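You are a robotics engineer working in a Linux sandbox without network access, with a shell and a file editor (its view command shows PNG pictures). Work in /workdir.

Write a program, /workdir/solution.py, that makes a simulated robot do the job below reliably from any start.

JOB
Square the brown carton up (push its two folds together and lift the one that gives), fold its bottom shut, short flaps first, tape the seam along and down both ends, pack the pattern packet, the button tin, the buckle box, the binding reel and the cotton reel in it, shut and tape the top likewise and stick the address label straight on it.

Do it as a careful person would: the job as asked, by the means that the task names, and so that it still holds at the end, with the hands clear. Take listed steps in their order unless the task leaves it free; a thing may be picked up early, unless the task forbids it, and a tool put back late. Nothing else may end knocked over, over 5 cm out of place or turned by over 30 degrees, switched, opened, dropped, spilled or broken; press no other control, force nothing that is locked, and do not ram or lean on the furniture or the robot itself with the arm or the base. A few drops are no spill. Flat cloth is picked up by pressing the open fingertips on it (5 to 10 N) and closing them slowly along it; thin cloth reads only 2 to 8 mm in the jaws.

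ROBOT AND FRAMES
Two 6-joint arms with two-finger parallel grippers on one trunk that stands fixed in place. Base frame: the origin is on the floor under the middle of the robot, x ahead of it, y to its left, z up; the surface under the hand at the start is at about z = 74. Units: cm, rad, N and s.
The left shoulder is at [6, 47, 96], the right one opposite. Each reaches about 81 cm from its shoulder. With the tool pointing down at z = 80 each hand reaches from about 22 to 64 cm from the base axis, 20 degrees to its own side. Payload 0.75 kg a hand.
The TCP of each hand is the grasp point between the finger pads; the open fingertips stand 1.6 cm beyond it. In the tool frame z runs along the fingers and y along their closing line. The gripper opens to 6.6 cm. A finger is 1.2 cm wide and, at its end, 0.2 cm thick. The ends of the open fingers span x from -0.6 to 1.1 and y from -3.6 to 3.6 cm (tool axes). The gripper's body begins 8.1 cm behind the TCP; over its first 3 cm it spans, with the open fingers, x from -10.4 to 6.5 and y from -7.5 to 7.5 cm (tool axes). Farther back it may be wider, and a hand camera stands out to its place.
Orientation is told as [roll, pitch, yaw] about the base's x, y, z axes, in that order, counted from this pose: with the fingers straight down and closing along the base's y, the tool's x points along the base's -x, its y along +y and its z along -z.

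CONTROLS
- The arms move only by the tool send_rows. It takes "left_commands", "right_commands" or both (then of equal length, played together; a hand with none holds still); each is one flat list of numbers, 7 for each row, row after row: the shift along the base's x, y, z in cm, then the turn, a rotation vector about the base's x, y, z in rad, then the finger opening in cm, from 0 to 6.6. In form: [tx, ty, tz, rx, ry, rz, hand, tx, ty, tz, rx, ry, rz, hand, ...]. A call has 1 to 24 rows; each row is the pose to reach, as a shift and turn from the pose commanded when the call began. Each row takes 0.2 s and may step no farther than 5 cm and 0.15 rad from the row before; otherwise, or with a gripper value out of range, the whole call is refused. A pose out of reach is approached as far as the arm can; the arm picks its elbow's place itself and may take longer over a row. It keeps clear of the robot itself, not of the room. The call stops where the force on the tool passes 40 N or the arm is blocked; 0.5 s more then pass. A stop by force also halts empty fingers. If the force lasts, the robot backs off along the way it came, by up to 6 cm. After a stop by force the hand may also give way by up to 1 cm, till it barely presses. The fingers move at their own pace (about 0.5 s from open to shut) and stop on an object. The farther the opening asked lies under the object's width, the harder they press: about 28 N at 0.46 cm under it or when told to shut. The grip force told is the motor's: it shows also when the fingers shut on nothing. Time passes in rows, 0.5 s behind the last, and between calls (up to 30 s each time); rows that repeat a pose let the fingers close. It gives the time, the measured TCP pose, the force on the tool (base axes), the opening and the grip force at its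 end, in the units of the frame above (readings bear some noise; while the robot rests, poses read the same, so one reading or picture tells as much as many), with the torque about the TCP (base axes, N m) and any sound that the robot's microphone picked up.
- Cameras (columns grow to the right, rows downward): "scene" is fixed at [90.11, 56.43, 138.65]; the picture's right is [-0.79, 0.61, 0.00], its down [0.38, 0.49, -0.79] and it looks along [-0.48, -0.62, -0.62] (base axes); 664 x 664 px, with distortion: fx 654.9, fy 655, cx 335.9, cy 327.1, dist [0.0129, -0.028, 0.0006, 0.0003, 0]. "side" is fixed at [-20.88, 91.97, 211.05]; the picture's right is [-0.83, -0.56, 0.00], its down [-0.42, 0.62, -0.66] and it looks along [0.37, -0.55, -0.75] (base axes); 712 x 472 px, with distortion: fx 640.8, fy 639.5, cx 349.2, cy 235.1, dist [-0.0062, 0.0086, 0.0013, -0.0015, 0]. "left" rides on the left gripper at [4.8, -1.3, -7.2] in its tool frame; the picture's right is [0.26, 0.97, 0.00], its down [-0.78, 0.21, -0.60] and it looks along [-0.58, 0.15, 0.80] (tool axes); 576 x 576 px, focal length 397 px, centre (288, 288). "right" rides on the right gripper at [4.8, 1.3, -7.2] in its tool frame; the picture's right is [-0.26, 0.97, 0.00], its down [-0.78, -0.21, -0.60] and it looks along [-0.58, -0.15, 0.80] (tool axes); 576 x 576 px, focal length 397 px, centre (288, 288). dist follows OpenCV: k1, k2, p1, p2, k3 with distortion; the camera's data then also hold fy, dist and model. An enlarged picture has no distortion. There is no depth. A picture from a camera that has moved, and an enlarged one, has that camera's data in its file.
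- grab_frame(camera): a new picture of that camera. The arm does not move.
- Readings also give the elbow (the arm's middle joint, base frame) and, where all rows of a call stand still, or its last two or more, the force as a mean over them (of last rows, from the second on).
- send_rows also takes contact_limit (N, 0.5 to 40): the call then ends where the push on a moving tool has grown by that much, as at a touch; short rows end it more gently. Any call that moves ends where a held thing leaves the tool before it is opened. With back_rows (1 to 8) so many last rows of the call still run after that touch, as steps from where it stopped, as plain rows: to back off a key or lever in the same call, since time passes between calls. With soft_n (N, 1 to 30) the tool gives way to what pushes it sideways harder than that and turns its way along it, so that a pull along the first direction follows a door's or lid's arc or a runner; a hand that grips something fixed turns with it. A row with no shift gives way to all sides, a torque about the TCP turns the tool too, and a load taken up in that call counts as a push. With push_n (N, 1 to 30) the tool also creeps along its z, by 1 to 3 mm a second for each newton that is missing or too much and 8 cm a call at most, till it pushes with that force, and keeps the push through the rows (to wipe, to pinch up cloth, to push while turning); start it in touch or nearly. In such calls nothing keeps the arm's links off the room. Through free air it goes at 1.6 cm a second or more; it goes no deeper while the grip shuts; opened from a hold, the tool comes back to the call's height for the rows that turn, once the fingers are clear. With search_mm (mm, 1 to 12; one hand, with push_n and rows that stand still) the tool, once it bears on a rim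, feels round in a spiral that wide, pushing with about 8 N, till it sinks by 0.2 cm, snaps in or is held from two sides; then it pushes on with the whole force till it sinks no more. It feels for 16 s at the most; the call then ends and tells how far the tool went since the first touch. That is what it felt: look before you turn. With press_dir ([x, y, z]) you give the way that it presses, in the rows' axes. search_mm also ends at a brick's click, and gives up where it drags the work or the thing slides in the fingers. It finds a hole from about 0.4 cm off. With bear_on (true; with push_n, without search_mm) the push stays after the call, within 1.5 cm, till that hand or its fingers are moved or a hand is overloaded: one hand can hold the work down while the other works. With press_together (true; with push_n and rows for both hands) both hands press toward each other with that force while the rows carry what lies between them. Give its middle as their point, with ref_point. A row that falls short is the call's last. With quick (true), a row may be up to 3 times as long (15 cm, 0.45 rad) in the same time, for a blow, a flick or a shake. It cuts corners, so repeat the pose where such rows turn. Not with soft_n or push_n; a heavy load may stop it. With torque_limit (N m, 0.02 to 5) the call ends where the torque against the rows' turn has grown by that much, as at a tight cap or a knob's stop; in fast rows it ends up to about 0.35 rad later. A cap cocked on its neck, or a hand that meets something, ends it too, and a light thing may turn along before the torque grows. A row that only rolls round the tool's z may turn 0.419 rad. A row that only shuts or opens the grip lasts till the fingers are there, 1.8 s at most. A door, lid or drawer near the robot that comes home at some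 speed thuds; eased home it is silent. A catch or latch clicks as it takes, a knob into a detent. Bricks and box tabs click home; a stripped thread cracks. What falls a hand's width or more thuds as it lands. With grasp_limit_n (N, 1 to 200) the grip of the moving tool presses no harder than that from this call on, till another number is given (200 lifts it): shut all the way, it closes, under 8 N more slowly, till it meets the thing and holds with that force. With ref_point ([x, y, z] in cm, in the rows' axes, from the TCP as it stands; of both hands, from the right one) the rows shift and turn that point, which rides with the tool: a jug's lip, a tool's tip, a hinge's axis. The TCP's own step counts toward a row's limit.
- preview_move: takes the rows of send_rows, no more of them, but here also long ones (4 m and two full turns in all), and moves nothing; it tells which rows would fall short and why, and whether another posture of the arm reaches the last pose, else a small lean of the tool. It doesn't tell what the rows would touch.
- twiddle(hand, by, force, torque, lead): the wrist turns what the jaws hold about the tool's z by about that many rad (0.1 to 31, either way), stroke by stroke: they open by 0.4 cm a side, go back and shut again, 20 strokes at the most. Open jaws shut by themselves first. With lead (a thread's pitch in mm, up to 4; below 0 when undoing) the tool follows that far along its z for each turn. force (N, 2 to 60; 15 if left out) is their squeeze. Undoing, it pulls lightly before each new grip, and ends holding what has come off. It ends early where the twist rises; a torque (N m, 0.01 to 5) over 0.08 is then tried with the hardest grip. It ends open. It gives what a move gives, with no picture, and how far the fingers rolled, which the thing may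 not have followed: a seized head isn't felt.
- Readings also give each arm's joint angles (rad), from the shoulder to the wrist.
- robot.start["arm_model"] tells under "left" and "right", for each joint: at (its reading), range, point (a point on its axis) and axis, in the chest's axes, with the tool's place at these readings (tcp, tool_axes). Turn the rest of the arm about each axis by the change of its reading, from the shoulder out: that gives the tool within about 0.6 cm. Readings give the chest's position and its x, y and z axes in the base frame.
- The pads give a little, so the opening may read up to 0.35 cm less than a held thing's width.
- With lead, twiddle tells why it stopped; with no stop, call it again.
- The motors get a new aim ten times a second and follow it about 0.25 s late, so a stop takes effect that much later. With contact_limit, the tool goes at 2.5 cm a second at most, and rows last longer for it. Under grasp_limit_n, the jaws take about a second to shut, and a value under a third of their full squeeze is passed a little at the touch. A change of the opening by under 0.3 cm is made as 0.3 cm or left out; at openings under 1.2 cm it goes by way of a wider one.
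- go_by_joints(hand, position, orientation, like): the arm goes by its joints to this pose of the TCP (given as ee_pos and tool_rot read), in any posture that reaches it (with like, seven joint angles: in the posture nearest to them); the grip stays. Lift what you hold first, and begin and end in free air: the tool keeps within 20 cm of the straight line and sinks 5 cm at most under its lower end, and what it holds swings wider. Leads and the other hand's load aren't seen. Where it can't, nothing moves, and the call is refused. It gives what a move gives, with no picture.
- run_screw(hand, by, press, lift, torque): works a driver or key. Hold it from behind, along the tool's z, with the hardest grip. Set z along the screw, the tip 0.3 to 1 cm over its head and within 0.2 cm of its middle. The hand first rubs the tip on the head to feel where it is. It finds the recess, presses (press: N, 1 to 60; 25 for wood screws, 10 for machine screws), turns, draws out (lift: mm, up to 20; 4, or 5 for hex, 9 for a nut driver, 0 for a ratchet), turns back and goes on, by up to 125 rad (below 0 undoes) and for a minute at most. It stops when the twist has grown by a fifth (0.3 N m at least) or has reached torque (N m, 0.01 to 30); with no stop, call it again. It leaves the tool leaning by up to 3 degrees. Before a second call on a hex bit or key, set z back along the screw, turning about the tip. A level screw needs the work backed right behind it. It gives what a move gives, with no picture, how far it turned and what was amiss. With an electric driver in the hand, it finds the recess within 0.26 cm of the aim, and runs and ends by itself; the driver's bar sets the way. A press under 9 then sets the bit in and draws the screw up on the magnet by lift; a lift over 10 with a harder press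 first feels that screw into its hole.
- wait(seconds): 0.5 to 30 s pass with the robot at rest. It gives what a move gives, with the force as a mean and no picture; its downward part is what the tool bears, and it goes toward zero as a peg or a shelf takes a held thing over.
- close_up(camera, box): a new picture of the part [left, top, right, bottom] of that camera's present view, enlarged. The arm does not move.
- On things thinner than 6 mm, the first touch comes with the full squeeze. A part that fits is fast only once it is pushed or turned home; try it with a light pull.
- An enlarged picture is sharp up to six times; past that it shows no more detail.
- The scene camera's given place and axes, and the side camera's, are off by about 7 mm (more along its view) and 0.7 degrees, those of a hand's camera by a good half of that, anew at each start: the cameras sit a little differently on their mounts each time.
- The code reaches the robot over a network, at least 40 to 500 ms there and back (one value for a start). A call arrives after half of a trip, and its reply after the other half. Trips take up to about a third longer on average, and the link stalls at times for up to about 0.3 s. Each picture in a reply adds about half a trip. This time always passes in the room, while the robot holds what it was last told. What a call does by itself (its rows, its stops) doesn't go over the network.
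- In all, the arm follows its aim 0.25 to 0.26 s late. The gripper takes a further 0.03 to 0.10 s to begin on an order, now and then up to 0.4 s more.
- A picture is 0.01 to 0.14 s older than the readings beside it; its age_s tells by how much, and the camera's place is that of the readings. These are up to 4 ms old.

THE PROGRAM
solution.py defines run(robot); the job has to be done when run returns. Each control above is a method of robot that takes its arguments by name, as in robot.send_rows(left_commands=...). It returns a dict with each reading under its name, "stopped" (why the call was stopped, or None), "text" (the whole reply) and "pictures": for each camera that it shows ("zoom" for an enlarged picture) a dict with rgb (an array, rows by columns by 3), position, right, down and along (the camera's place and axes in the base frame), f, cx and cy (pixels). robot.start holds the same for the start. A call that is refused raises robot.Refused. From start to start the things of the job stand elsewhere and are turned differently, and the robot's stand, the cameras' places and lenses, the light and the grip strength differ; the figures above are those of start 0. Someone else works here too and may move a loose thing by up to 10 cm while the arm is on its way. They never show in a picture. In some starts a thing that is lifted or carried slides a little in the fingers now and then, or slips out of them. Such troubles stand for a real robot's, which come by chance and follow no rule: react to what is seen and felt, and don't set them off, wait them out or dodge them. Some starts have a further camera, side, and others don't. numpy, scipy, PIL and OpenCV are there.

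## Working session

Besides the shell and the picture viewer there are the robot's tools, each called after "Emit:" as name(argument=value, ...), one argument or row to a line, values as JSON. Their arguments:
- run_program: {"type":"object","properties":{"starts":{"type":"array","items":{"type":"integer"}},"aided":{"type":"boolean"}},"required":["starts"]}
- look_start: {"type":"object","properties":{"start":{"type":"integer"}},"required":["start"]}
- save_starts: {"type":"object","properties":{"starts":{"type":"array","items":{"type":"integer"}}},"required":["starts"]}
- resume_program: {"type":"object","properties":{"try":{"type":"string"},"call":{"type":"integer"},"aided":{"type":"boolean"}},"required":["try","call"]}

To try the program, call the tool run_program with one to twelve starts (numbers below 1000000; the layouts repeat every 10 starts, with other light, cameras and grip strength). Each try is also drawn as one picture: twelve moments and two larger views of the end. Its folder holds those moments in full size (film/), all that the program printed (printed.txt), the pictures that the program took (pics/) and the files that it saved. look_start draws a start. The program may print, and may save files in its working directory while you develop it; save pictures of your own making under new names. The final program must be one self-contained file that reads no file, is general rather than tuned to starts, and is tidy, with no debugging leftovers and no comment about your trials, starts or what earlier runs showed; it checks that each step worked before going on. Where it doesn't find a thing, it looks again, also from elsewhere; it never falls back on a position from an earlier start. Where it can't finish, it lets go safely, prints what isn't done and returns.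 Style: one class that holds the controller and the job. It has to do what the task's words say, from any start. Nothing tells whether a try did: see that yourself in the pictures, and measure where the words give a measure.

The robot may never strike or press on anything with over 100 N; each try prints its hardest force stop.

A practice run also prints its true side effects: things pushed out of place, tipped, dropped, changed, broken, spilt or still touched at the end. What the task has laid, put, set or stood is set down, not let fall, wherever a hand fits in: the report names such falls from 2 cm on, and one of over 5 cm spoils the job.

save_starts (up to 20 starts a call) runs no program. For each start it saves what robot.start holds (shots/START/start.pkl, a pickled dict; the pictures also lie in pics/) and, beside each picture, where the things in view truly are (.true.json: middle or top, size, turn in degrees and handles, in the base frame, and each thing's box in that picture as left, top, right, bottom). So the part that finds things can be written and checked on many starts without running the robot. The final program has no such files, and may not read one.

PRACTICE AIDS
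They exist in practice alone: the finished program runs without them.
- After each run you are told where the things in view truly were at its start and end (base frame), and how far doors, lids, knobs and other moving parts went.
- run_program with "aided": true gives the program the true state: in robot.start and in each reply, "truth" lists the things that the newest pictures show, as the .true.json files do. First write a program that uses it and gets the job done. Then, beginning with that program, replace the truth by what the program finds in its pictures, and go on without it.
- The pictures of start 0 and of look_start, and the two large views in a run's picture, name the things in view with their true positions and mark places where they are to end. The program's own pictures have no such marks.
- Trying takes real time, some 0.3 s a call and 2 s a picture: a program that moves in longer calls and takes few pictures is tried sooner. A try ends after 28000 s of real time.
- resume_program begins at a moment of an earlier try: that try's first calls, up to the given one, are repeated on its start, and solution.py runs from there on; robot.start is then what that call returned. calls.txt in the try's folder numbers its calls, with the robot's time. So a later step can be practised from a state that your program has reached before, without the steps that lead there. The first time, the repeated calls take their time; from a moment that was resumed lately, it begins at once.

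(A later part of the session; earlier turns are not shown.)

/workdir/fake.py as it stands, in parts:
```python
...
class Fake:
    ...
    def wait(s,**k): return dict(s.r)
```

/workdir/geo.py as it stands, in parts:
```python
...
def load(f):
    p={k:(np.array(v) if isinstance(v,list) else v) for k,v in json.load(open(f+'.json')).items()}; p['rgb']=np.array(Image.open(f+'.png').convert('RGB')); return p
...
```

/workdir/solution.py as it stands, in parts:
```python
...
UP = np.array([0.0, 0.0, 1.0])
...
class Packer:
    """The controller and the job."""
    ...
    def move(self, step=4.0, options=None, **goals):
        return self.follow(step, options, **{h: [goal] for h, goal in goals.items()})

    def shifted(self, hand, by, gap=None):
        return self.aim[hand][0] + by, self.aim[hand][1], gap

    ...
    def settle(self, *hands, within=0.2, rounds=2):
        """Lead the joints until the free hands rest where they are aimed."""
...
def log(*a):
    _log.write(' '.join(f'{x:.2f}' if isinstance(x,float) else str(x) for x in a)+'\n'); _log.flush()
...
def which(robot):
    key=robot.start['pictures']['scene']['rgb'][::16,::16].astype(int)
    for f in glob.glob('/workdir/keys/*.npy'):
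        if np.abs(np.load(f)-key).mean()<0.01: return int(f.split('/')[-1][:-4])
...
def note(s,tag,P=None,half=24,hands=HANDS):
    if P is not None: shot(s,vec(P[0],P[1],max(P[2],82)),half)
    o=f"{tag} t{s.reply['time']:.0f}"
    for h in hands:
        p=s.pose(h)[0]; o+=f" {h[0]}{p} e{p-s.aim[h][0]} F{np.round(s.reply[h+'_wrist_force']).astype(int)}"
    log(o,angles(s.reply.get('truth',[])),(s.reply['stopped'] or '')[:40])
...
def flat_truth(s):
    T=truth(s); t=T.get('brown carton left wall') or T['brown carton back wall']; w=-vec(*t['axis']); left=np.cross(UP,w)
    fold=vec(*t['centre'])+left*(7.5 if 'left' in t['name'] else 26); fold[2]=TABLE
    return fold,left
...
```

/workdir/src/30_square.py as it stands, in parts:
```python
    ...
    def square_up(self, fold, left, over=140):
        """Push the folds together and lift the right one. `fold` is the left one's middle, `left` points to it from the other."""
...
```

```bash
cd /workdir && cat src/30_square.py src/90_dev.py exp.py mk.sh lg.sh dry.py
```

```text
    # ---------------------------------------------------------------- squaring the carton

    @staticmethod
    def leaning(inward, lean, cube_inward=True):
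        """Tool axes: fingers down, their tips leaning toward `inward`, closing across that direction."""
        z = inward * sind(lean) - UP * cosd(lean)
        return tool_axes(z, np.cross(inward, UP) * (1 if cube_inward else -1))

    def drag(self, fold, left, by):
        """Slide the flat carton to the left, or to the right, with the fingertips of one hand on top of it."""
        hand, way = ("right", left) if by > 0 else ("left", -left)
        R = self.leaning(way, 15)
        spot = fold - left * (20 if by > 0 else 12) + UP * 1.0
        self.swing(**{hand: (*at_tip(spot + UP * 6, R, -EDGE), OPEN)})
        self.move(1.5, **{hand: at_tip(spot + UP * 0.3, R, -EDGE)})
        force = way * 3 - UP * 6
        self.follow(1.0, **{hand: [(*at_tip(spot, R, -EDGE), OPEN, -UP * 6), (*at_tip(spot + left * by, R, -EDGE), OPEN, force)]})
        self.move(**{hand: at_tip(spot + left * by + UP * 7, R, -EDGE)})

    def both(self, holds, step=4.0):
        return self.follow(step, left=[h[0] for h in holds], right=[h[1] for h in holds])

    def square_up(self, fold, left, over=140):
        """Push the folds together and lift the right one. `fold` is the left one's middle, `left` points to it from the other."""
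        stop, lifter = self.leaning(-left, 22), self.leaning(left, 18)
        near, far = fold + left * 2.0, fold - left * (LONG + WIDE + 2.4)
        self.swing(left=(*at_tip(near + UP * 9, stop, -EDGE), SPREAD), right=(*at_tip(far + UP * 9, lifter, -EDGE), SPREAD))
        self.move(left=at_tip(near + UP * 2, stop, -EDGE), right=at_tip(far + UP * 2, lifter, -EDGE))
        self.settle(*HANDS)
        self.land(left=at_tip(near, stop, -EDGE), right=at_tip(far, lifter, -EDGE))
        self.note("down")
        self.move(right=self.shifted("right", UP * 0.45 + left * 0.6))
        self.settle("right", within=0.12)
        self.note("hover")
        apart = (self.tips("left", EDGE) - self.tips("right", EDGE)) @ left
        self.move(0.6, right=self.shifted("right", left * (apart - LONG - WIDE + 1.0)))
        self.note("seek")
        near, far = self.tips("left", EDGE), self.tips("right", EDGE)
        log(near, far)

        def hold(angle, tilt, force):
            """Both hands with the carton opened by `angle` and its left corner raised by `tilt` about the edge on the table."""
            moved = -left * np.interp(angle, [40, 90], [0, 8]) - UP * np.interp(angle, [40, 90], [0, 0.6])
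            a = near + moved + LONG * (left * (cosd(tilt) - 1) + UP * sind(tilt))
            b = far + moved + WIDE * (left * (1 - cosd(angle - tilt)) + UP * (sind(angle - tilt) - sind(2)))
            along = unit(b - a) * force
            return ((*at_tip(a, self.leaning(-left, max(22, angle - tilt - 37)), EDGE), SPREAD, along - UP * 2 * (angle < 15)),
                    (*at_tip(b, self.leaning(left, np.interp(angle, [2, 8, 90, 150], [18, 25, 30, 40])), EDGE), SPREAD, -along))

        self.both([hold(a, 0, f) for a, f in [(2, 8), (3, 14), (5, 16), (8, 18), (11, 20), (14, 21), (17, 21)]], 1.5)
        self.note("lifted")
        self.both([hold(a, 0, np.interp(a, [17, 38], [20, 5])) for a in range(20, 42, 3)])
        self.note("41")
        self.both([hold(a, (a - 42) * 0.66, 3) for a in range(46, 96, 5)])
        self.note("91", fold - left * 22 + UP * 14)
        self.both([hold(a, (a - 42) * 0.66, 3) for a in np.linspace(96, over, 13)])
        self.note("over", fold - left * 22 + UP * 14)
        self.both([hold(a, t, 0) for a, t in zip(np.linspace(over, 92, 12), np.linspace((over - 42) * 0.66, 22, 12))])
        self.note("back", fold - left * 22 + UP * 14)
        p, R = self.aim["right"]
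        self.both([(hold(92, t, 0)[0], (p - left * out + UP * out / 2, R)) for t, out in ((20, 2), (17, 5), (14, 8))])
        self.follow(1.0, left=[self.shifted("left", left * 3), self.shifted("left", left * 5 + UP * 3)])
        self.note("free", fold - left * 22 + UP * 8)
# ======== development aids
import pickle, glob
np.set_printoptions(precision=1,suppress=True,linewidth=200)
_log=open('log.txt','w')
def log(*a):
    _log.write(' '.join(f'{x:.2f}' if isinstance(x,float) else str(x) for x in a)+'\n'); _log.flush()
def _short(n): return n.replace('brown carton','').replace(' flap','').replace('bottom','B').replace('top','T').replace(' ','')
def angles(tr):
    T={_short(t['name']):t for t in tr if t['name'].startswith('brown')}; out=''
    for n in ('rightwall','leftwall','backwall'):
        if n in T: out+=f"th={T[n]['now'] if n!='backwall' else 180-T[n]['now']:.0f}"; break
    for e in 'BT': out+=' '+e+'['+' '.join(f"{n[0]}{T[n+e]['now']:.0f}" for n in ('front','back','left','right') if n+e in T)+']'
    if '' in T: t=T['']; out+=f" C={t['centre']} y{t['yaw']:.0f} t{t['tilt']}"
    return out
def _proj(pic,P):
    P=np.asarray(P,float)-pic['position']; return pic['cx']+pic['f']*(P@pic['right'])/(P@pic['along']),pic['cy']+pic['f']*(P@pic['down'])/(P@pic['along'])
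def which(robot):
    key=robot.start['pictures']['scene']['rgb'][::16,::16].astype(int)
    for f in glob.glob('/workdir/keys/*.npy'):
        if np.abs(np.load(f)-key).mean()<0.01: return int(f.split('/')[-1][:-4])
def shot(s,P,half=24,cam='scene'):
    if cam not in s.__dict__.setdefault('_fixed',{}): s._fixed[cam]=s.robot.start.get('pictures',{}).get(cam) or s.robot.grab_frame(camera=cam)['pictures'][cam]
    pic=s._fixed[cam]; u,v=_proj(pic,P); r=half*pic['f']/np.linalg.norm(np.asarray(P)-pic['position'])
    H,W=pic['rgb'].shape[:2]; r=min(r,H/2-1); u=np.clip(u,r,W-r); v=np.clip(v,r,H-r)
    r=s.robot.close_up(camera=cam,box=[int(b) for b in (u-r,v-r,u+r,v+r)]); s.reply=dict(s.reply,truth=r.get('truth',[]))
def note(s,tag,P=None,half=24,hands=HANDS):
    if P is not None: shot(s,vec(P[0],P[1],max(P[2],82)),half)
    o=f"{tag} t{s.reply['time']:.0f}"
    for h in hands:
        p=s.pose(h)[0]; o+=f" {h[0]}{p} e{p-s.aim[h][0]} F{np.round(s.reply[h+'_wrist_force']).astype(int)}"
    log(o,angles(s.reply.get('truth',[])),(s.reply['stopped'] or '')[:40])
Packer.note=note; Packer.shot=shot
def truth(s): return {t['name']:t for t in s.reply.get('truth',[])}
REC=[]; _send=Packer.send
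def send(s,rows,**kw):
    ok=_send(s,rows,**kw); r=s.reply
    REC.append(({k:v for k,v in r.items() if k not in ('pictures','text')},rows,dict(s.planned),kw)); pickle.dump(REC,open('rec.pkl','wb'))
    if not ok or 'short' in r['text']: log('  !!',r['text'].split('chest axes')[-1].split('\n',1)[-1][:260].replace('\n',' | '))
    return ok
Packer.send=send
def flat_truth(s):
    T=truth(s); t=T.get('brown carton left wall') or T['brown carton back wall']; w=-vec(*t['axis']); left=np.cross(UP,w)
    fold=vec(*t['centre'])+left*(7.5 if 'left' in t['name'] else 26); fold[2]=TABLE
    return fold,left
def run(robot):
    S=which(robot); log('start',S); s=Packer(robot)
    fold,left=flat_truth(s)
    if S==13: s.drag(fold,left,5); s.note('dragged',fold-left*18,30); fold,left=flat_truth(s)
    s.square_up(fold,left,{13:130,15:145,25:160}[S])
    s.reply=robot.wait(seconds=10); s.note('later')
#!/bin/bash
cd /workdir; cat src/[0-9]*.py exp.py > solution.py; python3 -c "import solution"
#!/bin/bash
# logs of the newest run
n=$(ls runs | tail -1 | cut -d_ -f1); for d in runs/${n}_*; do echo "# $d"; sed 's/  */ /g; s/\[ /[/g; s/ \]/]/g' $d/log.txt; grep -A8 Traceback $d/printed.txt; done
import solution,fake,sys
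for S in [int(a) for a in sys.argv[1:] if a!='v'] or range(10):
    print('start',S); f=fake.Fake(S,solution,'v' in sys.argv)
    try: solution.run(f)
    except KeyError as e: print('KeyError',e)
    print('  calls',f.n,'time',round(f.t))
```

```bash
cd /workdir && python3 - <<'E'
import re
s=open('src/30_square.py').read()
s=s.replace('''        self.move(right=self.shifted("right", UP * 0.45 + left * 0.6))
        self.settle("right", within=0.12)
        self.note("hover")
''','''        self.move(right=self.shifted("right", UP * 0.05 + left * 0.6), left=self.shifted("left", UP * 0.1))
        self.note("hover")
''')
open('src/30_square.py','w').write(s)
E
cat > exp.py <<'E'
def run(robot):
    S=which(robot); log('start',S); s=Packer(robot)
    fold,left=flat_truth(s)
    s.square_up(fold,left,{35:130,15:145,25:160}[S])
    s.reply=robot.wait(seconds=10); s.note('later')
E
./mk.sh; python3 dry.py 15 25 35; diff <(sed -n '/def square_up/,/def hold/p' runs/020_start15/solution.py 2>/dev/null) <(sed -n '/def square_up/,/def hold/p' solution.py); ls runs/020_start15; cat runs/020_start15/log.txt | cut -c1-200
```

```text
start 15
  call 1 square_up:284  r: w59.4 room0.36 q4 0.76 jump0.09 q=[0.74, 0.4, 1.79, 0.34, 0.76, 2.1]
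  calls 12 time 27
start 25
  call 1 square_up:284  r: w60.0 room0.35 q4 0.76 jump0.10 q=[0.74, 0.4, 1.79, 0.33, 0.76, 2.1]
  calls 12 time 27
start 35
  calls 12 time 27
1c1
<     def square_up(self, fold, left, place, over=140):
---
>     def square_up(self, fold, left, over=140):
3,4c3,4
<         stop, lifter = self.leaning(-left, 22), self.leaning(left, 15)
<         near, far = fold + left * 2.0, fold - left * (LONG + WIDE + 2.2)
---
>         stop, lifter = self.leaning(-left, 22), self.leaning(left, 18)
>         near, far = fold + left * 2.0, fold - left * (LONG + WIDE + 2.4)
9a10,11
>         self.move(right=self.shifted("right", UP * 0.05 + left * 0.6), left=self.shifted("left", UP * 0.1))
>         self.note("hover")
11c13
<         self.move(0.6, right=self.shifted("right", left * (apart - LONG - WIDE + 1.0) + UP * 0.1))
---
>         self.move(0.6, right=self.shifted("right", left * (apart - LONG - WIDE + 1.0)))
15,16d16
<         axis = np.cross(left, UP)
<         slack = (near - far) @ left - LONG - WIDE
18,101c18
<         def diagonal(angle):
<             return -left * (LONG + WIDE * cosd(angle) + slack) + UP * WIDE * sind(angle)
< 
<         def opening(angle, force):
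<             d = diagonal(angle) + (far - near - diagonal(2)) * np.interp(angle, [17, 60], [1, 0])
<             raised = np.interp(angle, [26, 95], [0, 1])
<             slope = np.degrees(np.arcsin(unit(d)[2])) * (1 - raised)
<             across = -left * cosd(slope) + UP * sind(slope)
<             middle = near + diagonal(2) * vec(0.5, 0.5, 0) + UP * (d[2] / 2 + raised * 8)
<             leans = (np.interp(angle, [26, 95], [22, 45]) - slope, np.interp(angle, [2, 8, 40, 95], [15, 25, 28, 45]) + slope)
<             return self.corner_hold(middle, across, axis, np.linalg.norm(d), leans, force)
< 
<         self.both([opening(a, f) for a, f in [(2, 8), (3, 14), (5, 16), (8, 18), (11, 20), (14, 21), (17, 21)]], 1.5)
<         self.note("lifted")
<         self.both([opening(a, np.interp(a, [17, 38], [20, 5])) for a in range(20, 42, 3)])
<         self.note("41")
<         self.both([opening(a, 4) for a in range(45, 96, 5)])
<         self.note("95", fold - left * 18 + UP * 14)
<         start = sum(p + R @ vec(EDGE, 0, TIP) for p, R in self.aim.values()) / 2
<         goal, way = place
< 
<         def standing(f, angle, height, tilt=0.0):
<             across = turn(UP, (way - azimuth(-left)) * f) @ -left
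<             middle = start + (goal - start) * f
<             middle[2] = TABLE + height
<             lean = np.interp(f, [0, 0.6], [45, 90])
<             return self.corner_hold(middle, across, turn(across, -90 * f) @ np.cross(UP, across), np.linalg.norm(diagonal(angle)),
<                                     (lean, lean), 4, tilt)
< 
<         self.both([standing(0, 100, 20)] + [standing(f, 100 + 10 * f, 20) for f in np.linspace(0, 1, 15)[1:]])
<         self.note("rolled", goal + UP * 18)
<         self.both([standing(1, a, h, t) for a, h, t in zip(np.linspace(110, over, 8), np.linspace(20, 14.5, 8), np.linspace(0, 20, 8))])
<         self.note("over", goal + UP * 14)
<         self.both([standing(1, over, h, 20) for h in (13.5, 12.8, 12.2)] + [standing(1, a, 12.2, 20) for a in np.linspace(over, 50, 12)])
<         self.note("free", goal + UP * 12)
< # ======== development aids
< import pickle, glob
< np.set_printoptions(precision=1,suppress=True,linewidth=200)
< _log=open('log.txt','w')
< def log(*a):
<     _log.write(' '.join(f'{x:.2f}' if isinstance(x,float) else str(x) for x in a)+'\n'); _log.flush()
< def _short(n): return n.replace('brown carton','').replace(' flap','').replace('bottom','B').replace('top','T').replace(' ','')
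< def angles(tr):
<     T={_short(t['name']):t for t in tr if t['name'].startswith('brown')}; out=''
<     for n in ('rightwall','leftwall','backwall'):
<         if n in T: out+=f"th={T[n]['now'] if n!='backwall' else 180-T[n]['now']:.0f}"; break
<     for e in 'BT': out+=' '+e+'['+' '.join(f"{n[0]}{T[n+e]['now']:.0f}" for n in ('front','back','left','right') if n+e in T)+']'
<     if '' in T: t=T['']; out+=f" C={t['centre']} y{t['yaw']:.0f} t{t['tilt']}"
<     return out
< def _proj(pic,P):
<     P=np.asarray(P,float)-pic['position']; return pic['cx']+pic['f']*(P@pic['right'])/(P@pic['along']),pic['cy']+pic['f']*(P@pic['down'])/(P@pic['along'])
< def which(robot):
<     key=robot.start['pictures']['scene']['rgb'][::16,::16].astype(int)
<     for f in glob.glob('/workdir/keys/*.npy'):
<         if np.abs(np.load(f)-key).mean()<0.01: return int(f.split('/')[-1][:-4])
< def shot(s,P,half=24,cam='scene'):
<     if cam not in s.__dict__.setdefault('_fixed',{}): s._fixed[cam]=s.robot.start.get('pictures',{}).get(cam) or s.robot.grab_frame(camera=cam)['pictures'][cam]
<     pic=s._fixed[cam]; u,v=_proj(pic,P); r=half*pic['f']/np.linalg.norm(np.asarray(P)-pic['position'])
<     H,W=pic['rgb'].shape[:2]; r=min(r,H/2-1); u=np.clip(u,r,W-r); v=np.clip(v,r,H-r)
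<     r=s.robot.close_up(camera=cam,box=[int(b) for b in (u-r,v-r,u+r,v+r)]); s.reply=dict(s.reply,truth=r.get('truth',[]))
< def note(s,tag,P=None,half=24,hands=HANDS):
<     if P is not None: shot(s,vec(P[0],P[1],max(P[2],82)),half)
<     o=f"{tag} t{s.reply['time']:.0f}"
<     for h in hands:
<         p=s.pose(h)[0]; o+=f" {h[0]}{p} e{p-s.aim[h][0]} F{np.round(s.reply[h+'_wrist_force']).astype(int)}"
<     log(o,angles(s.reply.get('truth',[])),(s.reply['stopped'] or '')[:40])
< Packer.note=note; Packer.shot=shot
< def truth(s): return {t['name']:t for t in s.reply.get('truth',[])}
< REC=[]; _send=Packer.send
< def send(s,rows,**kw):
<     ok=_send(s,rows,**kw); r=s.reply
<     REC.append(({k:v for k,v in r.items() if k not in ('pictures','text')},rows,dict(s.planned),kw)); pickle.dump(REC,open('rec.pkl','wb'))
<     if not ok or 'short' in r['text']: log('  !!',r['text'].split('chest axes')[-1].split('\n',1)[-1][:260].replace('\n',' | '))
<     return ok
< Packer.send=send
< def flat_truth(s):
<     T=truth(s); t=T.get('brown carton left wall') or T['brown carton back wall']; w=-vec(*t['axis']); left=np.cross(UP,w)
<     fold=vec(*t['centre'])+left*(7.5 if 'left' in t['name'] else 26); fold[2]=TABLE
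<     return fold,left
< def run(robot):
<     S=which(robot); log('start',S); s=Packer(robot)
<     fold,left=flat_truth(s)
<     if S==13: s.drag(fold,left,5); s.note('dragged',fold-left*18,30); fold,left=flat_truth(s)
<     s.square_up(fold,left,(vec(44,{13:0}.get(S,6),74),-90),{13:130,15:145,25:160}[S])
---
>         def hold(angle, tilt, force):
calls.txt
film
film.png
log.txt
pics
printed.txt
rec.pkl
solution.py
start 15
down t6 l[37.3 28.4 75.9] e[0. 0. 0.] F[-3  4 16] r[ 36.9 -12.7  75.5] e[0. 0. 0.] F[-1  0  7] th=2 B[f0 b0 l0] T[f0 b0 l0] C=[37.2, 15.5, 74.2] y-90 t0 
seek t8 l[37.4 28.5 75.9] e[0.1 0.  0. ] F[-2  3 14] r[ 37.1 -11.3  75.9] e[ 0.2 -1.6  0.3] F[ -6 -12   2] th=2 B[f0 b0 l0] T[f0 b0 l0] C=[37.4, 15.8, 74.2] y-92 t0 
[37.4 27.3 74.6] [ 37.1 -10.4  74.5]
lifted t10 l[37.  28.4 75.9] e[-0.4  0.3 -0. ] F[ 0 22 -4] r[ 36.1 -10.8  79.8] e[-0.9  0.5  0.3] F[  5 -12   0] th=18 B[f0 b0 l0] T[f0 b0 l0] C=[37.2, 15.8, 74.2] y-91 t0 
41 t13 l[36.9 26.9 78. ] e[-0.5 -0.1 -0.5] F[ 7  1 -6] r[ 36.  -10.3  85.3] e[-1.  -0.2 -0.8] F[-2 -4 -3] th=39 B[f0 b0 l0] T[f1 b0 l0] C=[37.0, 14.2, 76.0] y-91 t3 
95 t16 l[36.7 23.1 90. ] e[-0.7 -0.  -0.8] F[ 1  1 -4] r[36.7 -6.  91.6] e[-0.4  0.1  0.8] F[ 0 -2  3] th=95 B[f-0 l0] T[b0 l0 r0] C=[36.1, 11.7, 83.1] y-94 t30 
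rolled t21 l[42.7 18.4 93.9] e[-0.7 -0.4 -0.1] F[-6  2  3] r[42.2 -6.1 94.4] e[-1.1  0.8  0.4] F[-7 -4  2] th=41 B[b0 l0] T[f1 b0 l0 r1] C=[31.9, 11.7, 74.2] y-85 t0 
over t24 l[42.4 14.8 88.2] e[-1.  -0.4 -1. ] F[ 0  0 -5] r[42.3 -2.7 89.7] e[-1.1  0.5  0.5] F[-7 -6  2] th=41 B[b0 l0] T[f1 b0 l0 r1] C=[31.9, 11.7, 74.2] y-85 t0 
free t27 l[42.9 24.5 86.3] e[-0.5 -1.  -0.6] F[ 6 -1 -5] r[ 42.5 -12.6  86.9] e[-0.9  0.9  0. ] F[ 6  3 -4] th=37 B[l0] T[f1 b0 l0 r1] C=[31.9, 11.7, 74.2] y-86 t0 
```

Emit:
run_program(
  starts=[15,25,35],
  aided=true,
)

```text
start 15: the program ran to its end; ended at 38 s after 18 calls; force stops 0; side effects: none; picture: runs/022_start15/film.png
truly, at the start (base frame, cm): brown carton middle [37.2, 15.5, 74.2], turned -90.0 degrees; pattern packet middle [43.7, 44.4, 75.9], turned 98.0 degrees; brown carton inside top [32.7, 15.5, 81.8], turned -90.0 degrees; button tin middle [53.2, 40.4, 76.1], turned 94.0 degrees; buckle box middle [52.6, 49.4, 76.0], turned 86.0 degrees; binding reel middle [61.7, 41.0, 76.0], turned 94.0 degrees; cotton reel middle [61.2, 50.0, 77.4], turned 94.0 degrees; address label middle [51.3, -39.7, 82.4], turned -91.0 degrees; brown carton back wall middle [37.1, 0.5, 75.1], turned to 178.0 degrees (shut 90.0, open 0.0); brown carton back bottom flap middle [28.2, 0.5, 75.1], turned to 0.0 degrees (shut 90.0, open 0.0); brown carton back top flap middle [46.0, 0.4, 75.1], turned to 0.0 degrees (shut 90.0, open 0.0); brown carton front bottom flap middle [28.3, 15.5, 74.2], turned to 0.0 degrees (shut 90.0, open 0.0); brown carton left wall middle [37.2, 19.0, 74.8], turned to 2.0 degrees (shut 90.0, open 0.0); brown carton front top flap middle [46.1, 15.4, 74.2], turned to 0.0 degrees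 (shut 90.0, open 0.0); brown carton left bottom flap middle [28.7, 19.0, 74.8], turned to 0.0 degrees (shut 90.0, open 0.0); brown carton left top flap middle [45.7, 18.9, 74.8], turned to 0.0 degrees (shut 90.0, open 0.0)
truly, at the end (base frame, cm): brown carton middle [37.3, 7.1, 74.2], turned -91.0 degrees; pattern packet middle [43.7, 44.4, 75.9], turned 98.0 degrees; brown carton inside top [32.8, 7.2, 81.8], turned -91.0 degrees; button tin middle [53.2, 40.4, 76.1], turned 94.0 degrees; buckle box middle [52.6, 49.4, 76.0], turned 86.0 degrees; binding reel middle [61.7, 41.0, 76.0], turned 94.0 degrees; cotton reel middle [61.2, 50.0, 77.4], turned 94.0 degrees; address label middle [51.3, -39.7, 82.4], turned -91.0 degrees; brown carton left wall middle [37.5, 16.2, 81.6], turned to 73.6 degrees (shut 90.0, open 0.0); brown carton left bottom flap middle [29.0, 16.4, 81.6], turned to 0.0 degrees (shut 90.0, open 0.0); brown carton left top flap middle [46.0, 16.0, 81.6], turned to 0.0 degrees (shut 90.0, open 0.0); brown carton right wall middle [37.0, -6.2, 81.5], turned to 73.6 degrees (shut 90.0, open 0.0); brown carton right top flap middle [45.5, -6.4, 81.5], turned to 0.0 degrees (shut 90.0, open 0.0); brown carton right bottom flap middle [28.5, -6.0, 81.5], turned to -0.0 degrees (shut 90.0, open 0.0); brown carton back wall middle [37.2, 2.9, 88.9], turned to 106.4 degrees (shut 90.0, open 0.0); brown carton front bottom flap middle [28.4, 7.3, 74.2], turned to 0.0 degrees (shut 90.0, open 0.0)
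truly, parts that move: brown carton back wall turns from 90 (shut) to 0 (open) degrees: 178 at the start, 45 to 178 on the way, 106.4 at the end; brown carton back bottom flap turns from 90 (shut) to 0 (open) degrees: 0 at the start, 0 to 0 on the way, 0 at the end; brown carton back top flap turns from 90 (shut) to 0 (open) degrees: 0 at the start, 0 to 0 on the way, 0 at the end; brown carton front bottom flap turns from 90 (shut) to 0 (open) degrees: 0 at the start, 0 to 0 on the way, 0 at the end; brown carton left wall turns from 90 (shut) to 0 (open) degrees: 2 at the start, 2 to 135 on the way, 73.6 at the end; brown carton front top flap turns from 90 (shut) to 0 (open) degrees: 0 at the start, 0 to 1.2 on the way, 1.2 at the end; brown carton left bottom flap turns from 90 (shut) to 0 (open) degrees: 0 at the start, 0 to 0 on the way, 0 at the end; brown carton left top flap turns from 90 (shut) to 0 (open) degrees: 0 at the start, 0 to 0 on the way, 0 at the end

start 25: the program ran to its end; ended at 47 s after 19 calls; force stops 1, the hardest at 40 N; side effects: none; picture: runs/022_start25/film.png
truly, at the start (base frame, cm): brown carton middle [37.2, 15.5, 74.2], turned -90.0 degrees; pattern packet middle [43.7, 44.4, 75.9], turned 98.0 degrees; brown carton inside top [32.7, 15.5, 81.8], turned -90.0 degrees; button tin middle [53.1, 40.5, 76.1], turned 94.0 degrees; buckle box middle [52.6, 49.5, 76.0], turned 86.0 degrees; binding reel middle [61.7, 41.0, 76.0], turned 94.0 degrees; cotton reel middle [61.2, 50.0, 77.4], turned 94.0 degrees; address label middle [51.3, -39.7, 82.4], turned -91.0 degrees; brown carton back wall middle [37.1, 0.5, 75.1], turned to 178.0 degrees (shut 90.0, open 0.0); brown carton back bottom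 flap middle [28.2, 0.6, 75.1], turned to 0.0 degrees (shut 90.0, open 0.0); brown carton back top flap middle [46.0, 0.4, 75.1], turned to 0.0 degrees (shut 90.0, open 0.0); brown carton front bottom flap middle [28.3, 15.5, 74.2], turned to 0.0 degrees (shut 90.0, open 0.0); brown carton left wall middle [37.2, 19.0, 74.8], turned to 2.0 degrees (shut 90.0, open 0.0); brown carton front top flap middle [46.1, 15.4, 74.2], turned to 0.0 degrees (shut 90.0, open 0.0); brown carton left bottom flap middle [28.7, 19.1, 74.8], turned to 0.0 degrees (shut 90.0, open 0.0); brown carton left top flap middle [45.7, 18.9, 74.8], turned to 0.0 degrees (shut 90.0, open 0.0)
truly, at the end (base frame, cm): brown carton middle [37.2, 8.6, 74.2], turned -90.0 degrees; pattern packet middle [43.7, 44.4, 75.9], turned 98.0 degrees; brown carton inside top [32.7, 8.5, 81.8], turned -90.0 degrees; button tin middle [53.1, 40.5, 76.1], turned 94.0 degrees; buckle box middle [52.6, 49.5, 76.0], turned 86.0 degrees; binding reel middle [61.7, 41.0, 76.0], turned 94.0 degrees; cotton reel middle [61.2, 50.0, 77.4], turned 94.0 degrees; address label middle [51.3, -39.7, 82.4], turned -91.0 degrees; brown carton left wall middle [37.2, 17.6, 81.6], turned to 73.3 degrees (shut 90.0, open 0.0); brown carton left bottom flap middle [28.7, 17.5, 81.6], turned to 0.0 degrees (shut 90.0, open 0.0); brown carton left top flap middle [45.7, 17.6, 81.6], turned to 0.0 degrees (shut 90.0, open 0.0); brown carton right wall middle [37.3, -4.8, 81.5], turned to 73.3 degrees (shut 90.0, open 0.0); brown carton right bottom flap middle [28.8, -4.7, 81.5], turned to 0.9 degrees (shut 90.0, open 0.0); brown carton right top flap middle [45.8, -4.7, 81.5], turned to 0.5 degrees (shut 90.0, open 0.0); brown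 carton front bottom flap middle [28.3, 8.5, 74.2], turned to 1.0 degrees (shut 90.0, open 0.0); brown carton back wall middle [37.2, 4.3, 88.9], turned to 106.7 degrees (shut 90.0, open 0.0)
truly, parts that move: brown carton back wall turns from 90 (shut) to 0 (open) degrees: 178 at the start, 45.3 to 178 on the way, 106.7 at the end; brown carton back bottom flap turns from 90 (shut) to 0 (open) degrees: 0 at the start, 0 to 0 on the way, 0 at the end; brown carton back top flap turns from 90 (shut) to 0 (open) degrees: 0 at the start, 0 to 0 on the way, 0 at the end; brown carton front bottom flap turns from 90 (shut) to 0 (open) degrees: 0 at the start, 0 to 3.5 on the way, 1 at the end; brown carton left wall turns from 90 (shut) to 0 (open) degrees: 2 at the start, 2 to 134.7 on the way, 73.3 at the end; brown carton front top flap turns from 90 (shut) to 0 (open) degrees: 0 at the start, 0 to 1.3 on the way, 1.1 at the end; brown carton left bottom flap turns from 90 (shut) to 0 (open) degrees: 0 at the start, 0 to 0 on the way, 0 at the end; brown carton left top flap turns from 90 (shut) to 0 (open) degrees: 0 at the start, 0 to 0 on the way, 0 at the end

start 35: the program ran to its end; ended at 42 s after 19 calls; force stops 0; side effects: none; picture: runs/022_start35/film.png
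truly, at the start (base frame, cm): brown carton middle [37.2, 15.5, 74.2], turned -90.0 degrees; pattern packet middle [43.7, 44.4, 75.9], turned 98.0 degrees; brown carton inside top [32.7, 15.5, 81.8], turned -90.0 degrees; button tin middle [53.2, 40.4, 76.1], turned 94.0 degrees; buckle box middle [52.6, 49.4, 76.0], turned 86.0 degrees; binding reel middle [61.7, 41.0, 76.0], turned 94.0 degrees; cotton reel middle [61.2, 50.0, 77.4], turned 94.0 degrees; address label middle [51.3, -39.7, 82.4], turned -91.0 degrees; brown carton back bottom flap middle [28.2, 0.5, 75.1], turned to 0.0 degrees (shut 90.0, open 0.0); brown carton back wall middle [37.1, 0.5, 75.1], turned to 178.0 degrees (shut 90.0, open 0.0); brown carton back top flap middle [46.0, 0.4, 75.1], turned to 0.0 degrees (shut 90.0, open 0.0); brown carton front bottom flap middle [28.3, 15.5, 74.2], turned to 0.0 degrees (shut 90.0, open 0.0); brown carton left bottom flap middle [28.7, 19.0, 74.8], turned to 0.0 degrees (shut 90.0, open 0.0); brown carton left wall middle [37.2, 19.0, 74.8], turned to 2.0 degrees (shut 90.0, open 0.0); brown carton front top flap middle [46.1, 15.4, 74.2], turned to 0.0 degrees (shut 90.0, open 0.0); brown carton left top flap middle [45.7, 18.9, 74.8], turned to 0.0 degrees (shut 90.0, open 0.0)
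truly, at the end (base frame, cm): brown carton middle [36.7, 7.9, 74.2], turned -91.0 degrees; pattern packet middle [43.7, 44.4, 75.9], turned 98.0 degrees; brown carton inside top [32.2, 7.9, 81.8], turned -91.0 degrees; button tin middle [53.2, 40.4, 76.1], turned 94.0 degrees; buckle box middle [52.6, 49.4, 76.0], turned 86.0 degrees; binding reel middle [61.7, 41.0, 76.0], turned 94.0 degrees; cotton reel middle [61.2, 50.0, 77.4], turned 94.0 degrees; address label middle [51.3, -39.7, 82.4], turned -91.0 degrees; brown carton left wall middle [36.8, 16.4, 81.5], turned to 69.6 degrees (shut 90.0, open 0.0); brown carton left bottom flap middle [28.3, 16.5, 81.5], turned to 0.0 degrees (shut 90.0, open 0.0); brown carton left top flap middle [45.3, 16.3, 81.5], turned to 0.0 degrees (shut 90.0, open 0.0); brown carton right wall middle [36.5, -5.9, 81.3], turned to 69.6 degrees (shut 90.0, open 0.0); brown carton right top flap middle [45.0, -6.0, 81.3], turned to 0.0 degrees (shut 90.0, open 0.0); brown carton right bottom flap middle [28.0, -5.8, 81.3], turned to -0.0 degrees (shut 90.0, open 0.0); brown carton back wall middle [36.6, 2.7, 88.6], turned to 110.4 degrees (shut 90.0, open 0.0); brown carton front bottom flap middle [27.8, 8.0, 74.2], turned to 0.2 degrees (shut 90.0, open 0.0)
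truly, parts that move: brown carton back bottom flap turns from 90 (shut) to 0 (open) degrees: 0 at the start, 0 to 0.1 on the way, 0.1 at the end; brown carton back wall turns from 90 (shut) to 0 (open) degrees: 178 at the start, 51.7 to 178 on the way, 110.4 at the end; brown carton back top flap turns from 90 (shut) to 0 (open) degrees: 0 at the start, 0 to 0.1 on the way, 0.1 at the end; brown carton front bottom flap turns from 90 (shut) to 0 (open) degrees: 0 at the start, 0 to 0.2 on the way, 0.2 at the end; brown carton left bottom flap turns from 90 (shut) to 0 (open) degrees: 0 at the start, 0 to 0 on the way, 0 at the end; brown carton left wall turns from 90 (shut) to 0 (open) degrees: 2 at the start, 2 to 128.3 on the way, 69.6 at the end; brown carton front top flap turns from 90 (shut) to 0 (open) degrees: 0 at the start, 0 to 0.7 on the way, 0.6 at the end; brown carton left top flap turns from 90 (shut) to 0 (open) degrees: 0 at the start, 0 to 0 on the way, 0 at the end
```

```bash
cd /workdir && ./lg.sh | cut -c1-220
```

```text
# runs/022_start15
start 15
down t7 l[37.3 28.5 75.9] e[0. 0. 0.] F[-5 7 23] r[36.9 -13.1 75.5] e[0. 0. 0.] F[-2 -2 11] th=2 B[f0 b0 l0] T[f0 b0 l0] C=[37.2, 15.5, 74.2] y-90 t0 
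hover t8 l[37.1 28.6 75.8] e[-0.2 0.1 -0.1] F[2 -1 -1] r[36.6 -13.1 75.5] e[-0.3 -0.6 -0.] F[3 0 -3] th=2 B[f0 b0 l0] T[f0 b0 l0] C=[37.2, 15.5, 74.2] y-90 t0 
seek t9 l[37.2 28.9 75.8] e[-0.1 0.4 -0.1] F[2 3 1] r[37.2 -10.9 75.9] e[0.3 -2. 0.3] F[-8 -15 5] th=2 B[f0 b0 l0] T[f0 b0 l0] C=[37.4, 16.3, 74.2] y-92 t0 
[37.2 27.7 74.6] [37.3 -9.9 74.5]
lifted t12 l[37. 28.9 75.9] e[-0.3 -0. 0.1] F[3 18 -2] r[36.1 -10.5 79.2] e[-1.2 0. -0.3] F[-1 -18 -2] th=16 B[f0 b0 l0] T[f0 b0 l0] C=[37.2, 16.3, 74.2] y-92 t0 
41 t14 l[36.9 28.9 75.9] e[-0.3 0.1 0.1] F[2 4 -1] r[36.6 -8.3 84.1] e[-0.7 -0.7 -0.9] F[-1 -6 -4] th=36 B[f0 b0 l0] T[f1 b0 l0] C=[37.2, 16.2, 74.3] y-91 t1 
91 t16 l[36.8 18.4 85.8] e[-0.3 1. -1.1] F[0 7 -5] r[37.3 -12. 87.8] e[0. 0. 0.5] F[7 2 0] th=86 B[f0 l0] T[b0 l0 r0] C=[37.3, 7.1, 79.2] y-91 t27 
over t20 l[37.7 9.5 94.4] e[0.6 2. -0.8] F[-9 22 7] r[37.8 -9.5 89.4] e[0.5 -1.8 0.5] F[-6 -21 6] th=135 B[b0 l0] T[b0 l0 r0] C=[37.6, 1.7, 83.6] y-96 t58 
back t23 l[37. 19.5 83.5] e[-0.1 -0. 0.3] F[1 -2 3] r[37.4 -9.8 89.3] e[0.1 -0.5 0.7] F[-4 -4 3] th=74 B[f0 b0 l0] T[b0 l0 r0] C=[37.3, 7.1, 74.2] y-91 t0 
free t27 l[36.9 25.5 82.7] e[-0.3 -0.1 -0.4] F[4 -2 -5] r[37.1 -17.3 92.8] e[-0.1 0.1 0.3] F[5 4 -2] th=74 B[f0 l0] T[b0 l0 r0] C=[37.3, 7.1, 74.2] y-91 t0 
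later t38 l[36.8 25.6 82.8] e[-0.4 0. -0.3] F[3 -1 -4] r[37. -17.4 92.8] e[-0.2 0. 0.3] F[4 3 -2] th=74 B[f0 l0] T[b0 l0 r0] C=[37.3, 7.1, 74.2] y-91 t0 
# runs/022_start25
start 25
down t9 l[37.2 28.6 75.9] e[0. 0. 0.] F[-5 4 19] r[36.9 -13. 75.5] e[0. 0. 0.] F[-4 -3 9] th=2 B[f0 b0 l0] T[f0 b0 l0] C=[37.2, 15.5, 74.2] y-90 t0 
hover t11 l[37.1 28.6 75.8] e[-0.1 0. -0.1] F[0 -1 0] r[36.5 -13.1 75.6] e[-0.4 -0.7 0.] F[1 0 -2] th=2 B[f0 b0 l0] T[f0 b0 l0] C=[37.2, 15.5, 74.2] y-90 t0 
seek t13 l[37.2 29.1 75.8] e[-0. 0.5 -0.1] F[2 3 1] r[37.1 -10.7 75.9] e[0.2 -1.9 0.3] F[-6 -13 4] th=2 B[f0 b0 l0] T[f0 b0 l0] C=[37.4, 16.5, 74.2] y-92 t0 
[37.2 28. 74.6] [37.1 -9.7 74.5]
lifted t15 l[37.1 29. 75.9] e[-0.1 -0.1 0.1] F[2 17 -2] r[36.1 -10.3 79.4] e[-1. -0. -0.2] F[1 -17 -2] th=16 B[f0 b0 l0] T[f0 b0 l0] C=[37.3, 16.4, 74.2] y-92 t0 
41 t18 l[37.1 29. 75.8] e[-0.1 0. 0.] F[1 4 -1] r[36.5 -8.3 84.1] e[-0.6 -0.8 -0.9] F[0 -6 -4] th=36 B[f0 b0 l0] T[f1 b0 l0] C=[37.4, 16.3, 74.3] y-91 t1 
91 t21 l[36.9 18.6 85.9] e[-0.2 0.9 -1.1] F[-1 6 -4] r[37.1 -12. 87.7] e[0. -0.2 0.5] F[5 1 1] th=86 B[l0 r-0] T[b0 l0 r-0] C=[37.4, 7.2, 79.3] y-92 t28 
 !! stops so far: 1, the hardest at 40 N | stopped in row 13 (right hand): the force on the tool passed its limit at 40 N (the readings are from after the stop); the commanded pose is now the measured one
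over t26 l[38.9 8.8 94.9] e[0. 0. 0.] F[4 -1 1] r[38.7 -10.2 89.] e[0. 0. 0.] F[6 2 0] th=134 B[l0 r-0] T[b0 l0 r0] C=[39.0, 1.4, 83.8] y-95 t61 stopped in row 13 (right hand): the forc
back t30 l[37.4 20.2 84.1] e[0.3 0.5 0.9] F[2 2 4] r[37.8 -9.8 88.7] e[0.6 -0.6 0.2] F[1 -5 1] th=89 B[f4 b0 l0 r1] T[b0 l0] C=[38.2, 8.2, 78.6] y-88 t22 
free t35 l[36.7 25.6 83.3] e[-0.5 -0.2 0.2] F[5 -2 -5] r[36.8 -16.6 92.7] e[-0.3 0.5 0.1] F[6 4 -2] th=73 B[f1 l0 r1] T[f1 l0] C=[37.2, 8.6, 74.2] y-90 t0 
later t47 l[36.6 25.7 83.3] e[-0.5 -0.1 0.2] F[3 -2 -4] r[36.7 -16.7 92.7] e[-0.3 0.4 0.1] F[2 3 -2] th=73 B[f1 l0 r1] T[f1 l0] C=[37.2, 8.6, 74.2] y-90 t0 
# runs/022_start35
start 35
down t8 l[37.4 28.6 75.9] e[0. 0. 0.] F[-6 4 22] r[36.8 -12.8 75.5] e[0. 0. 0.] F[-9 -8 10] th=2 B[f0 b0 l0] T[f0 b0 l0] C=[37.2, 15.5, 74.2] y-90 t0 
hover t9 l[37.2 28.7 75.9] e[-0.2 0.1 -0.1] F[4 -1 -2] r[36.5 -12.8 75.6] e[-0.3 -0.6 -0.] F[3 2 -2] th=2 B[f0 b0 l0] T[f0 b0 l0] C=[37.2, 15.5, 74.2] y-90 t0 
seek t11 l[37.2 29.1 75.8] e[-0.1 0.5 -0.1] F[3 2 0] r[36.9 -10.7 75.9] e[0.1 -1.9 0.3] F[-6 -14 6] th=2 B[f0 b0 l0] T[f0 b0 l0] C=[37.5, 16.5, 74.2] y-91 t0 
[37.2 28. 74.6] [36.9 -9.7 74.5]
lifted t13 l[37. 29.1 75.9] e[-0.3 -0. 0.] F[4 18 -4] r[36. -10.2 79.4] e[-0.9 0.1 -0.1] F[2 -16 -2] th=17 B[f0 b0 l0] T[f0 b0 l0] C=[37.2, 16.5, 74.2] y-92 t0 
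41 t16 l[37. 29. 75.9] e[-0.2 0.1 0.1] F[0 5 -2] r[36.3 -8.4 84.] e[-0.6 -0.9 -1.] F[-1 -7 -4] th=34 B[f0 b0 l0] T[f1 b0 l0] C=[37.3, 16.4, 74.4] y-92 t1 
91 t19 l[36.7 18.7 85.9] e[-0.4 1. -1.1] F[-1 6 -4] r[36.9 -12. 87.6] e[-0. -0.1 0.4] F[7 3 2] th=85 B[f0 l0] T[b0 l0 r0] C=[37.3, 7.4, 79.3] y-92 t28 
over t22 l[36.6 11.6 92.8] e[-0.4 0.6 -0.8] F[-2 6 2] r[36.8 -9.3 89.1] e[-0.1 -0.5 0.6] F[-4 -7 0] th=128 B[f0 b0 l0] T[b0 l0 r0] C=[37.1, 3.0, 82.8] y-92 t53 
back t26 l[36.8 19.7 83.5] e[-0.3 -0. 0.3] F[1 -1 4] r[36.6 -9.8 88.8] e[-0.3 -0.6 0.3] F[-5 -6 0] th=72 B[f0 b0 l0] T[b0 l0 r0] C=[36.7, 7.9, 74.2] y-91 t0 
free t31 l[36.9 25.8 82.6] e[-0.3 0. -0.5] F[5 -3 -5] r[36.5 -17.2 92.5] e[-0.4 -0.1 0.] F[5 4 0] th=70 B[f0 l0] T[f1 b0 l0 r0] C=[36.7, 7.9, 74.2] y-91 t0 
later t42 l[36.8 25.9 82.7] e[-0.4 0.1 -0.4] F[4 -1 -4] r[36.4 -17.3 92.6] e[-0.5 -0.1 0.] F[3 3 -2] th=70 B[f0 l0] T[f1 b0 l0 r0] C=[36.7, 7.9, 74.2] y-91 t0 
```

```bash
cd /workdir
python3 - <<'E'
import pickle
R=pickle.load(open('runs/022_start15/rec.pkl','rb'))
print(len(R))
for t in R[-1][0]['truth']:
    if t['name'].startswith('brown'): print({k:v for k,v in t.items() if k not in('box','boxes')})
E
cat runs/022_start15/calls.txt | cut -c1-80; cat fake.py
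```

```text
13
{'name': 'brown carton', 'centre': [37.3, 7.1, 74.2], 'size': [22.0, 10.1, 0.4], 'yaw': -91.0, 'tilt': 0, 'foot_top_z': [74.0, 74.3]}
{'name': 'brown carton inside', 'top': [32.8, 7.2, 81.8], 'size': [20.8, 13.8], 'yaw': -91.0}
{'name': 'brown carton left wall', 'centre': [37.5, 16.2, 81.6], 'moves': 'turns', 'axis': [-1.0, 0.02, 0.0], 'pivot': [37.4, 13.9, 88.8], 'now': 73.6, 'shut_open': [90.0, 0.0]}
{'name': 'brown carton left bottom flap', 'centre': [29.0, 16.4, 81.6], 'handles': [[26.0, 15.8, 83.9]], 'moves': 'turns', 'axis': [-0.01, -0.28, 0.96], 'pivot': [32.8, 16.3, 81.6], 'now': 0.0, 'shut_open': [90.0, 0.0]}
{'name': 'brown carton left top flap', 'centre': [46.0, 16.0, 81.6], 'handles': [[49.0, 15.9, 81.6]], 'moves': 'turns', 'axis': [0.01, 0.28, -0.96], 'pivot': [42.2, 16.1, 81.6], 'now': 0.0, 'shut_open': [90.0, 0.0]}
{'name': 'brown carton right top flap', 'centre': [45.5, -6.4, 81.5], 'handles': [[48.5, -6.4, 81.5]], 'moves': 'turns', 'axis': [-0.01, -0.28, 0.96], 'pivot': [41.7, -6.3, 81.5], 'now': 0.0, 'shut_open': [90.0, 0.0]}
{'name': 'brown carton back wall', 'centre': [37.2, 2.9, 88.9], 'moves': 'turns', 'axis': [-1.0, 0.02, 0.0], 'pivot': [36.9, -8.1, 88.7], 'now': 106.4, 'shut_open': [90.0, 0.0]}
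{'name': 'brown carton front bottom flap', 'centre': [28.4, 7.3, 74.2], 'handles': [[25.5, 11.0, 74.2]], 'moves': 'turns', 'axis': [0.02, 1.0, 0.0], 'pivot': [32.2, 7.2, 74.2], 'now': 0.0, 'shut_open': [90.0, 0.0]}
{'name': 'brown carton back top flap', 'centre': [46.1, 2.7, 88.9], 'handles': [[49.0, 2.6, 88.9]], 'moves': 'turns', 'axis': [0.02, 1.0, 0.0], 'pivot': [42.3, 2.8, 88.9], 'now': 0.0, 'shut_open': [90.0, 0.0]}
1 3.4 s send_rows
2 4.4 s send_rows
3 5.3 s send_rows
4 6.7 s send_rows
5 7.6 s send_rows
6 9.4 s send_rows
7 11.5 s send_rows
8 13.8 s send_rows
9 16.4 s send_rows
10 16.5 s close_up
11 20.0 s send_rows
12 20.1 s close_up
13 23.3 s send_rows
14 23.4 s close_up
15 24.7 s send_rows
16 26.9 s send_rows
17 27.1 s close_up
18 37.7 s wait
# kinematic stand-in for the robot: reports reach, joint margins and wrist singularity for each call
import numpy as np, pickle, json, glob, sys
from scipy.spatial.transform import Rotation
class Fake:
    class Refused(Exception): pass
    def __init__(s,S,mod,verbose=False,start=None):
        s.m=mod; s.v=verbose; s.start=start or pickle.load(open(f'/workdir/shots/{S}/start.pkl','rb')); s.r=dict(s.start); s.n=0; s.t=0
        T={}
        for f in glob.glob(f'/workdir/shots/{S}/pics/*.true.json'):
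            for t in json.load(open(f))['things']: T[t['name']]=t
        s.start['truth']=s.r['truth']=list(T.values())
        s.q={h:np.delete(np.array(s.r[h+'_joint angles']),2) for h in mod.HANDS}; s.c={h:mod.forward(h,s.q[h]) for h in s.q}; s.trace=[]
    def send_rows(s,**k):
        m=s.m; s.n+=1; bad=''; n=0; tr={}
        for h in m.HANDS:
            if h+'_commands' not in k: continue
            rows=np.array(k[h+'_commands']).reshape(-1,7); n=len(rows); p0,R0=s.c[h]; W=[];Q=[];J=[]; pp,RR=p0,R0; tr[h]=[]
            for r in rows:
                p,R=p0+r[:3],m.rotation(r[3:6])@R0
                assert np.linalg.norm(p-pp)<5 and np.linalg.norm(m.rotvec(R@RR.T))<0.15; pp,RR=p,R
                q=m.nearest_posture(h,p,R,s.q[h]); J.append(np.abs(q-s.q[h]).max()); s.q[h]=q; W.append(m.stretch(h,p,R)); Q.append(q); tr[h].append((p,R,r[6]))
            s.c[h]=(p,R); Q=np.array(Q); rm=min(m.room(q) for q in Q); sg=np.abs(Q[:,4]).min()
            if s.v or max(W)>59.3 or rm<0.05 or sg<0.3 or max(J)>0.3: bad+=f' {h[0]}: w{max(W):.1f} room{rm:.2f} q4 {sg:.2f} jump{max(J):.2f} q={np.round(q,2).tolist()}'
            s.r[h+'_ee_pos']=list(p); s.r[h+'_tool_rot']=list(Rotation.from_matrix(R@np.diag([-1.,1,-1])).as_euler('xyz')); s.r[h+'_joint angles']=list(np.insert(q,2,0)); s.r[h+'_finger_gap']=r[6]
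        s.trace.append(tr); s.t+=n*0.2+0.8; s.r['time']=s.t; s.r['stopped']=None; s.r['text']=''
        if bad:
            f=sys._getframe()
            while f.f_code.co_name in('send_rows','send','drive','follow','move','swing','settle','grip'): f=f.f_back
            print(f'  call {s.n} {f.f_code.co_name}:{f.f_lineno}',bad)
        return dict(s.r)
    def close_up(s,**k): return dict(s.r)
    def grab_frame(s,**k): return dict(s.r,pictures=s.start['pictures'])
    def wait(s,**k): return dict(s.r)
```

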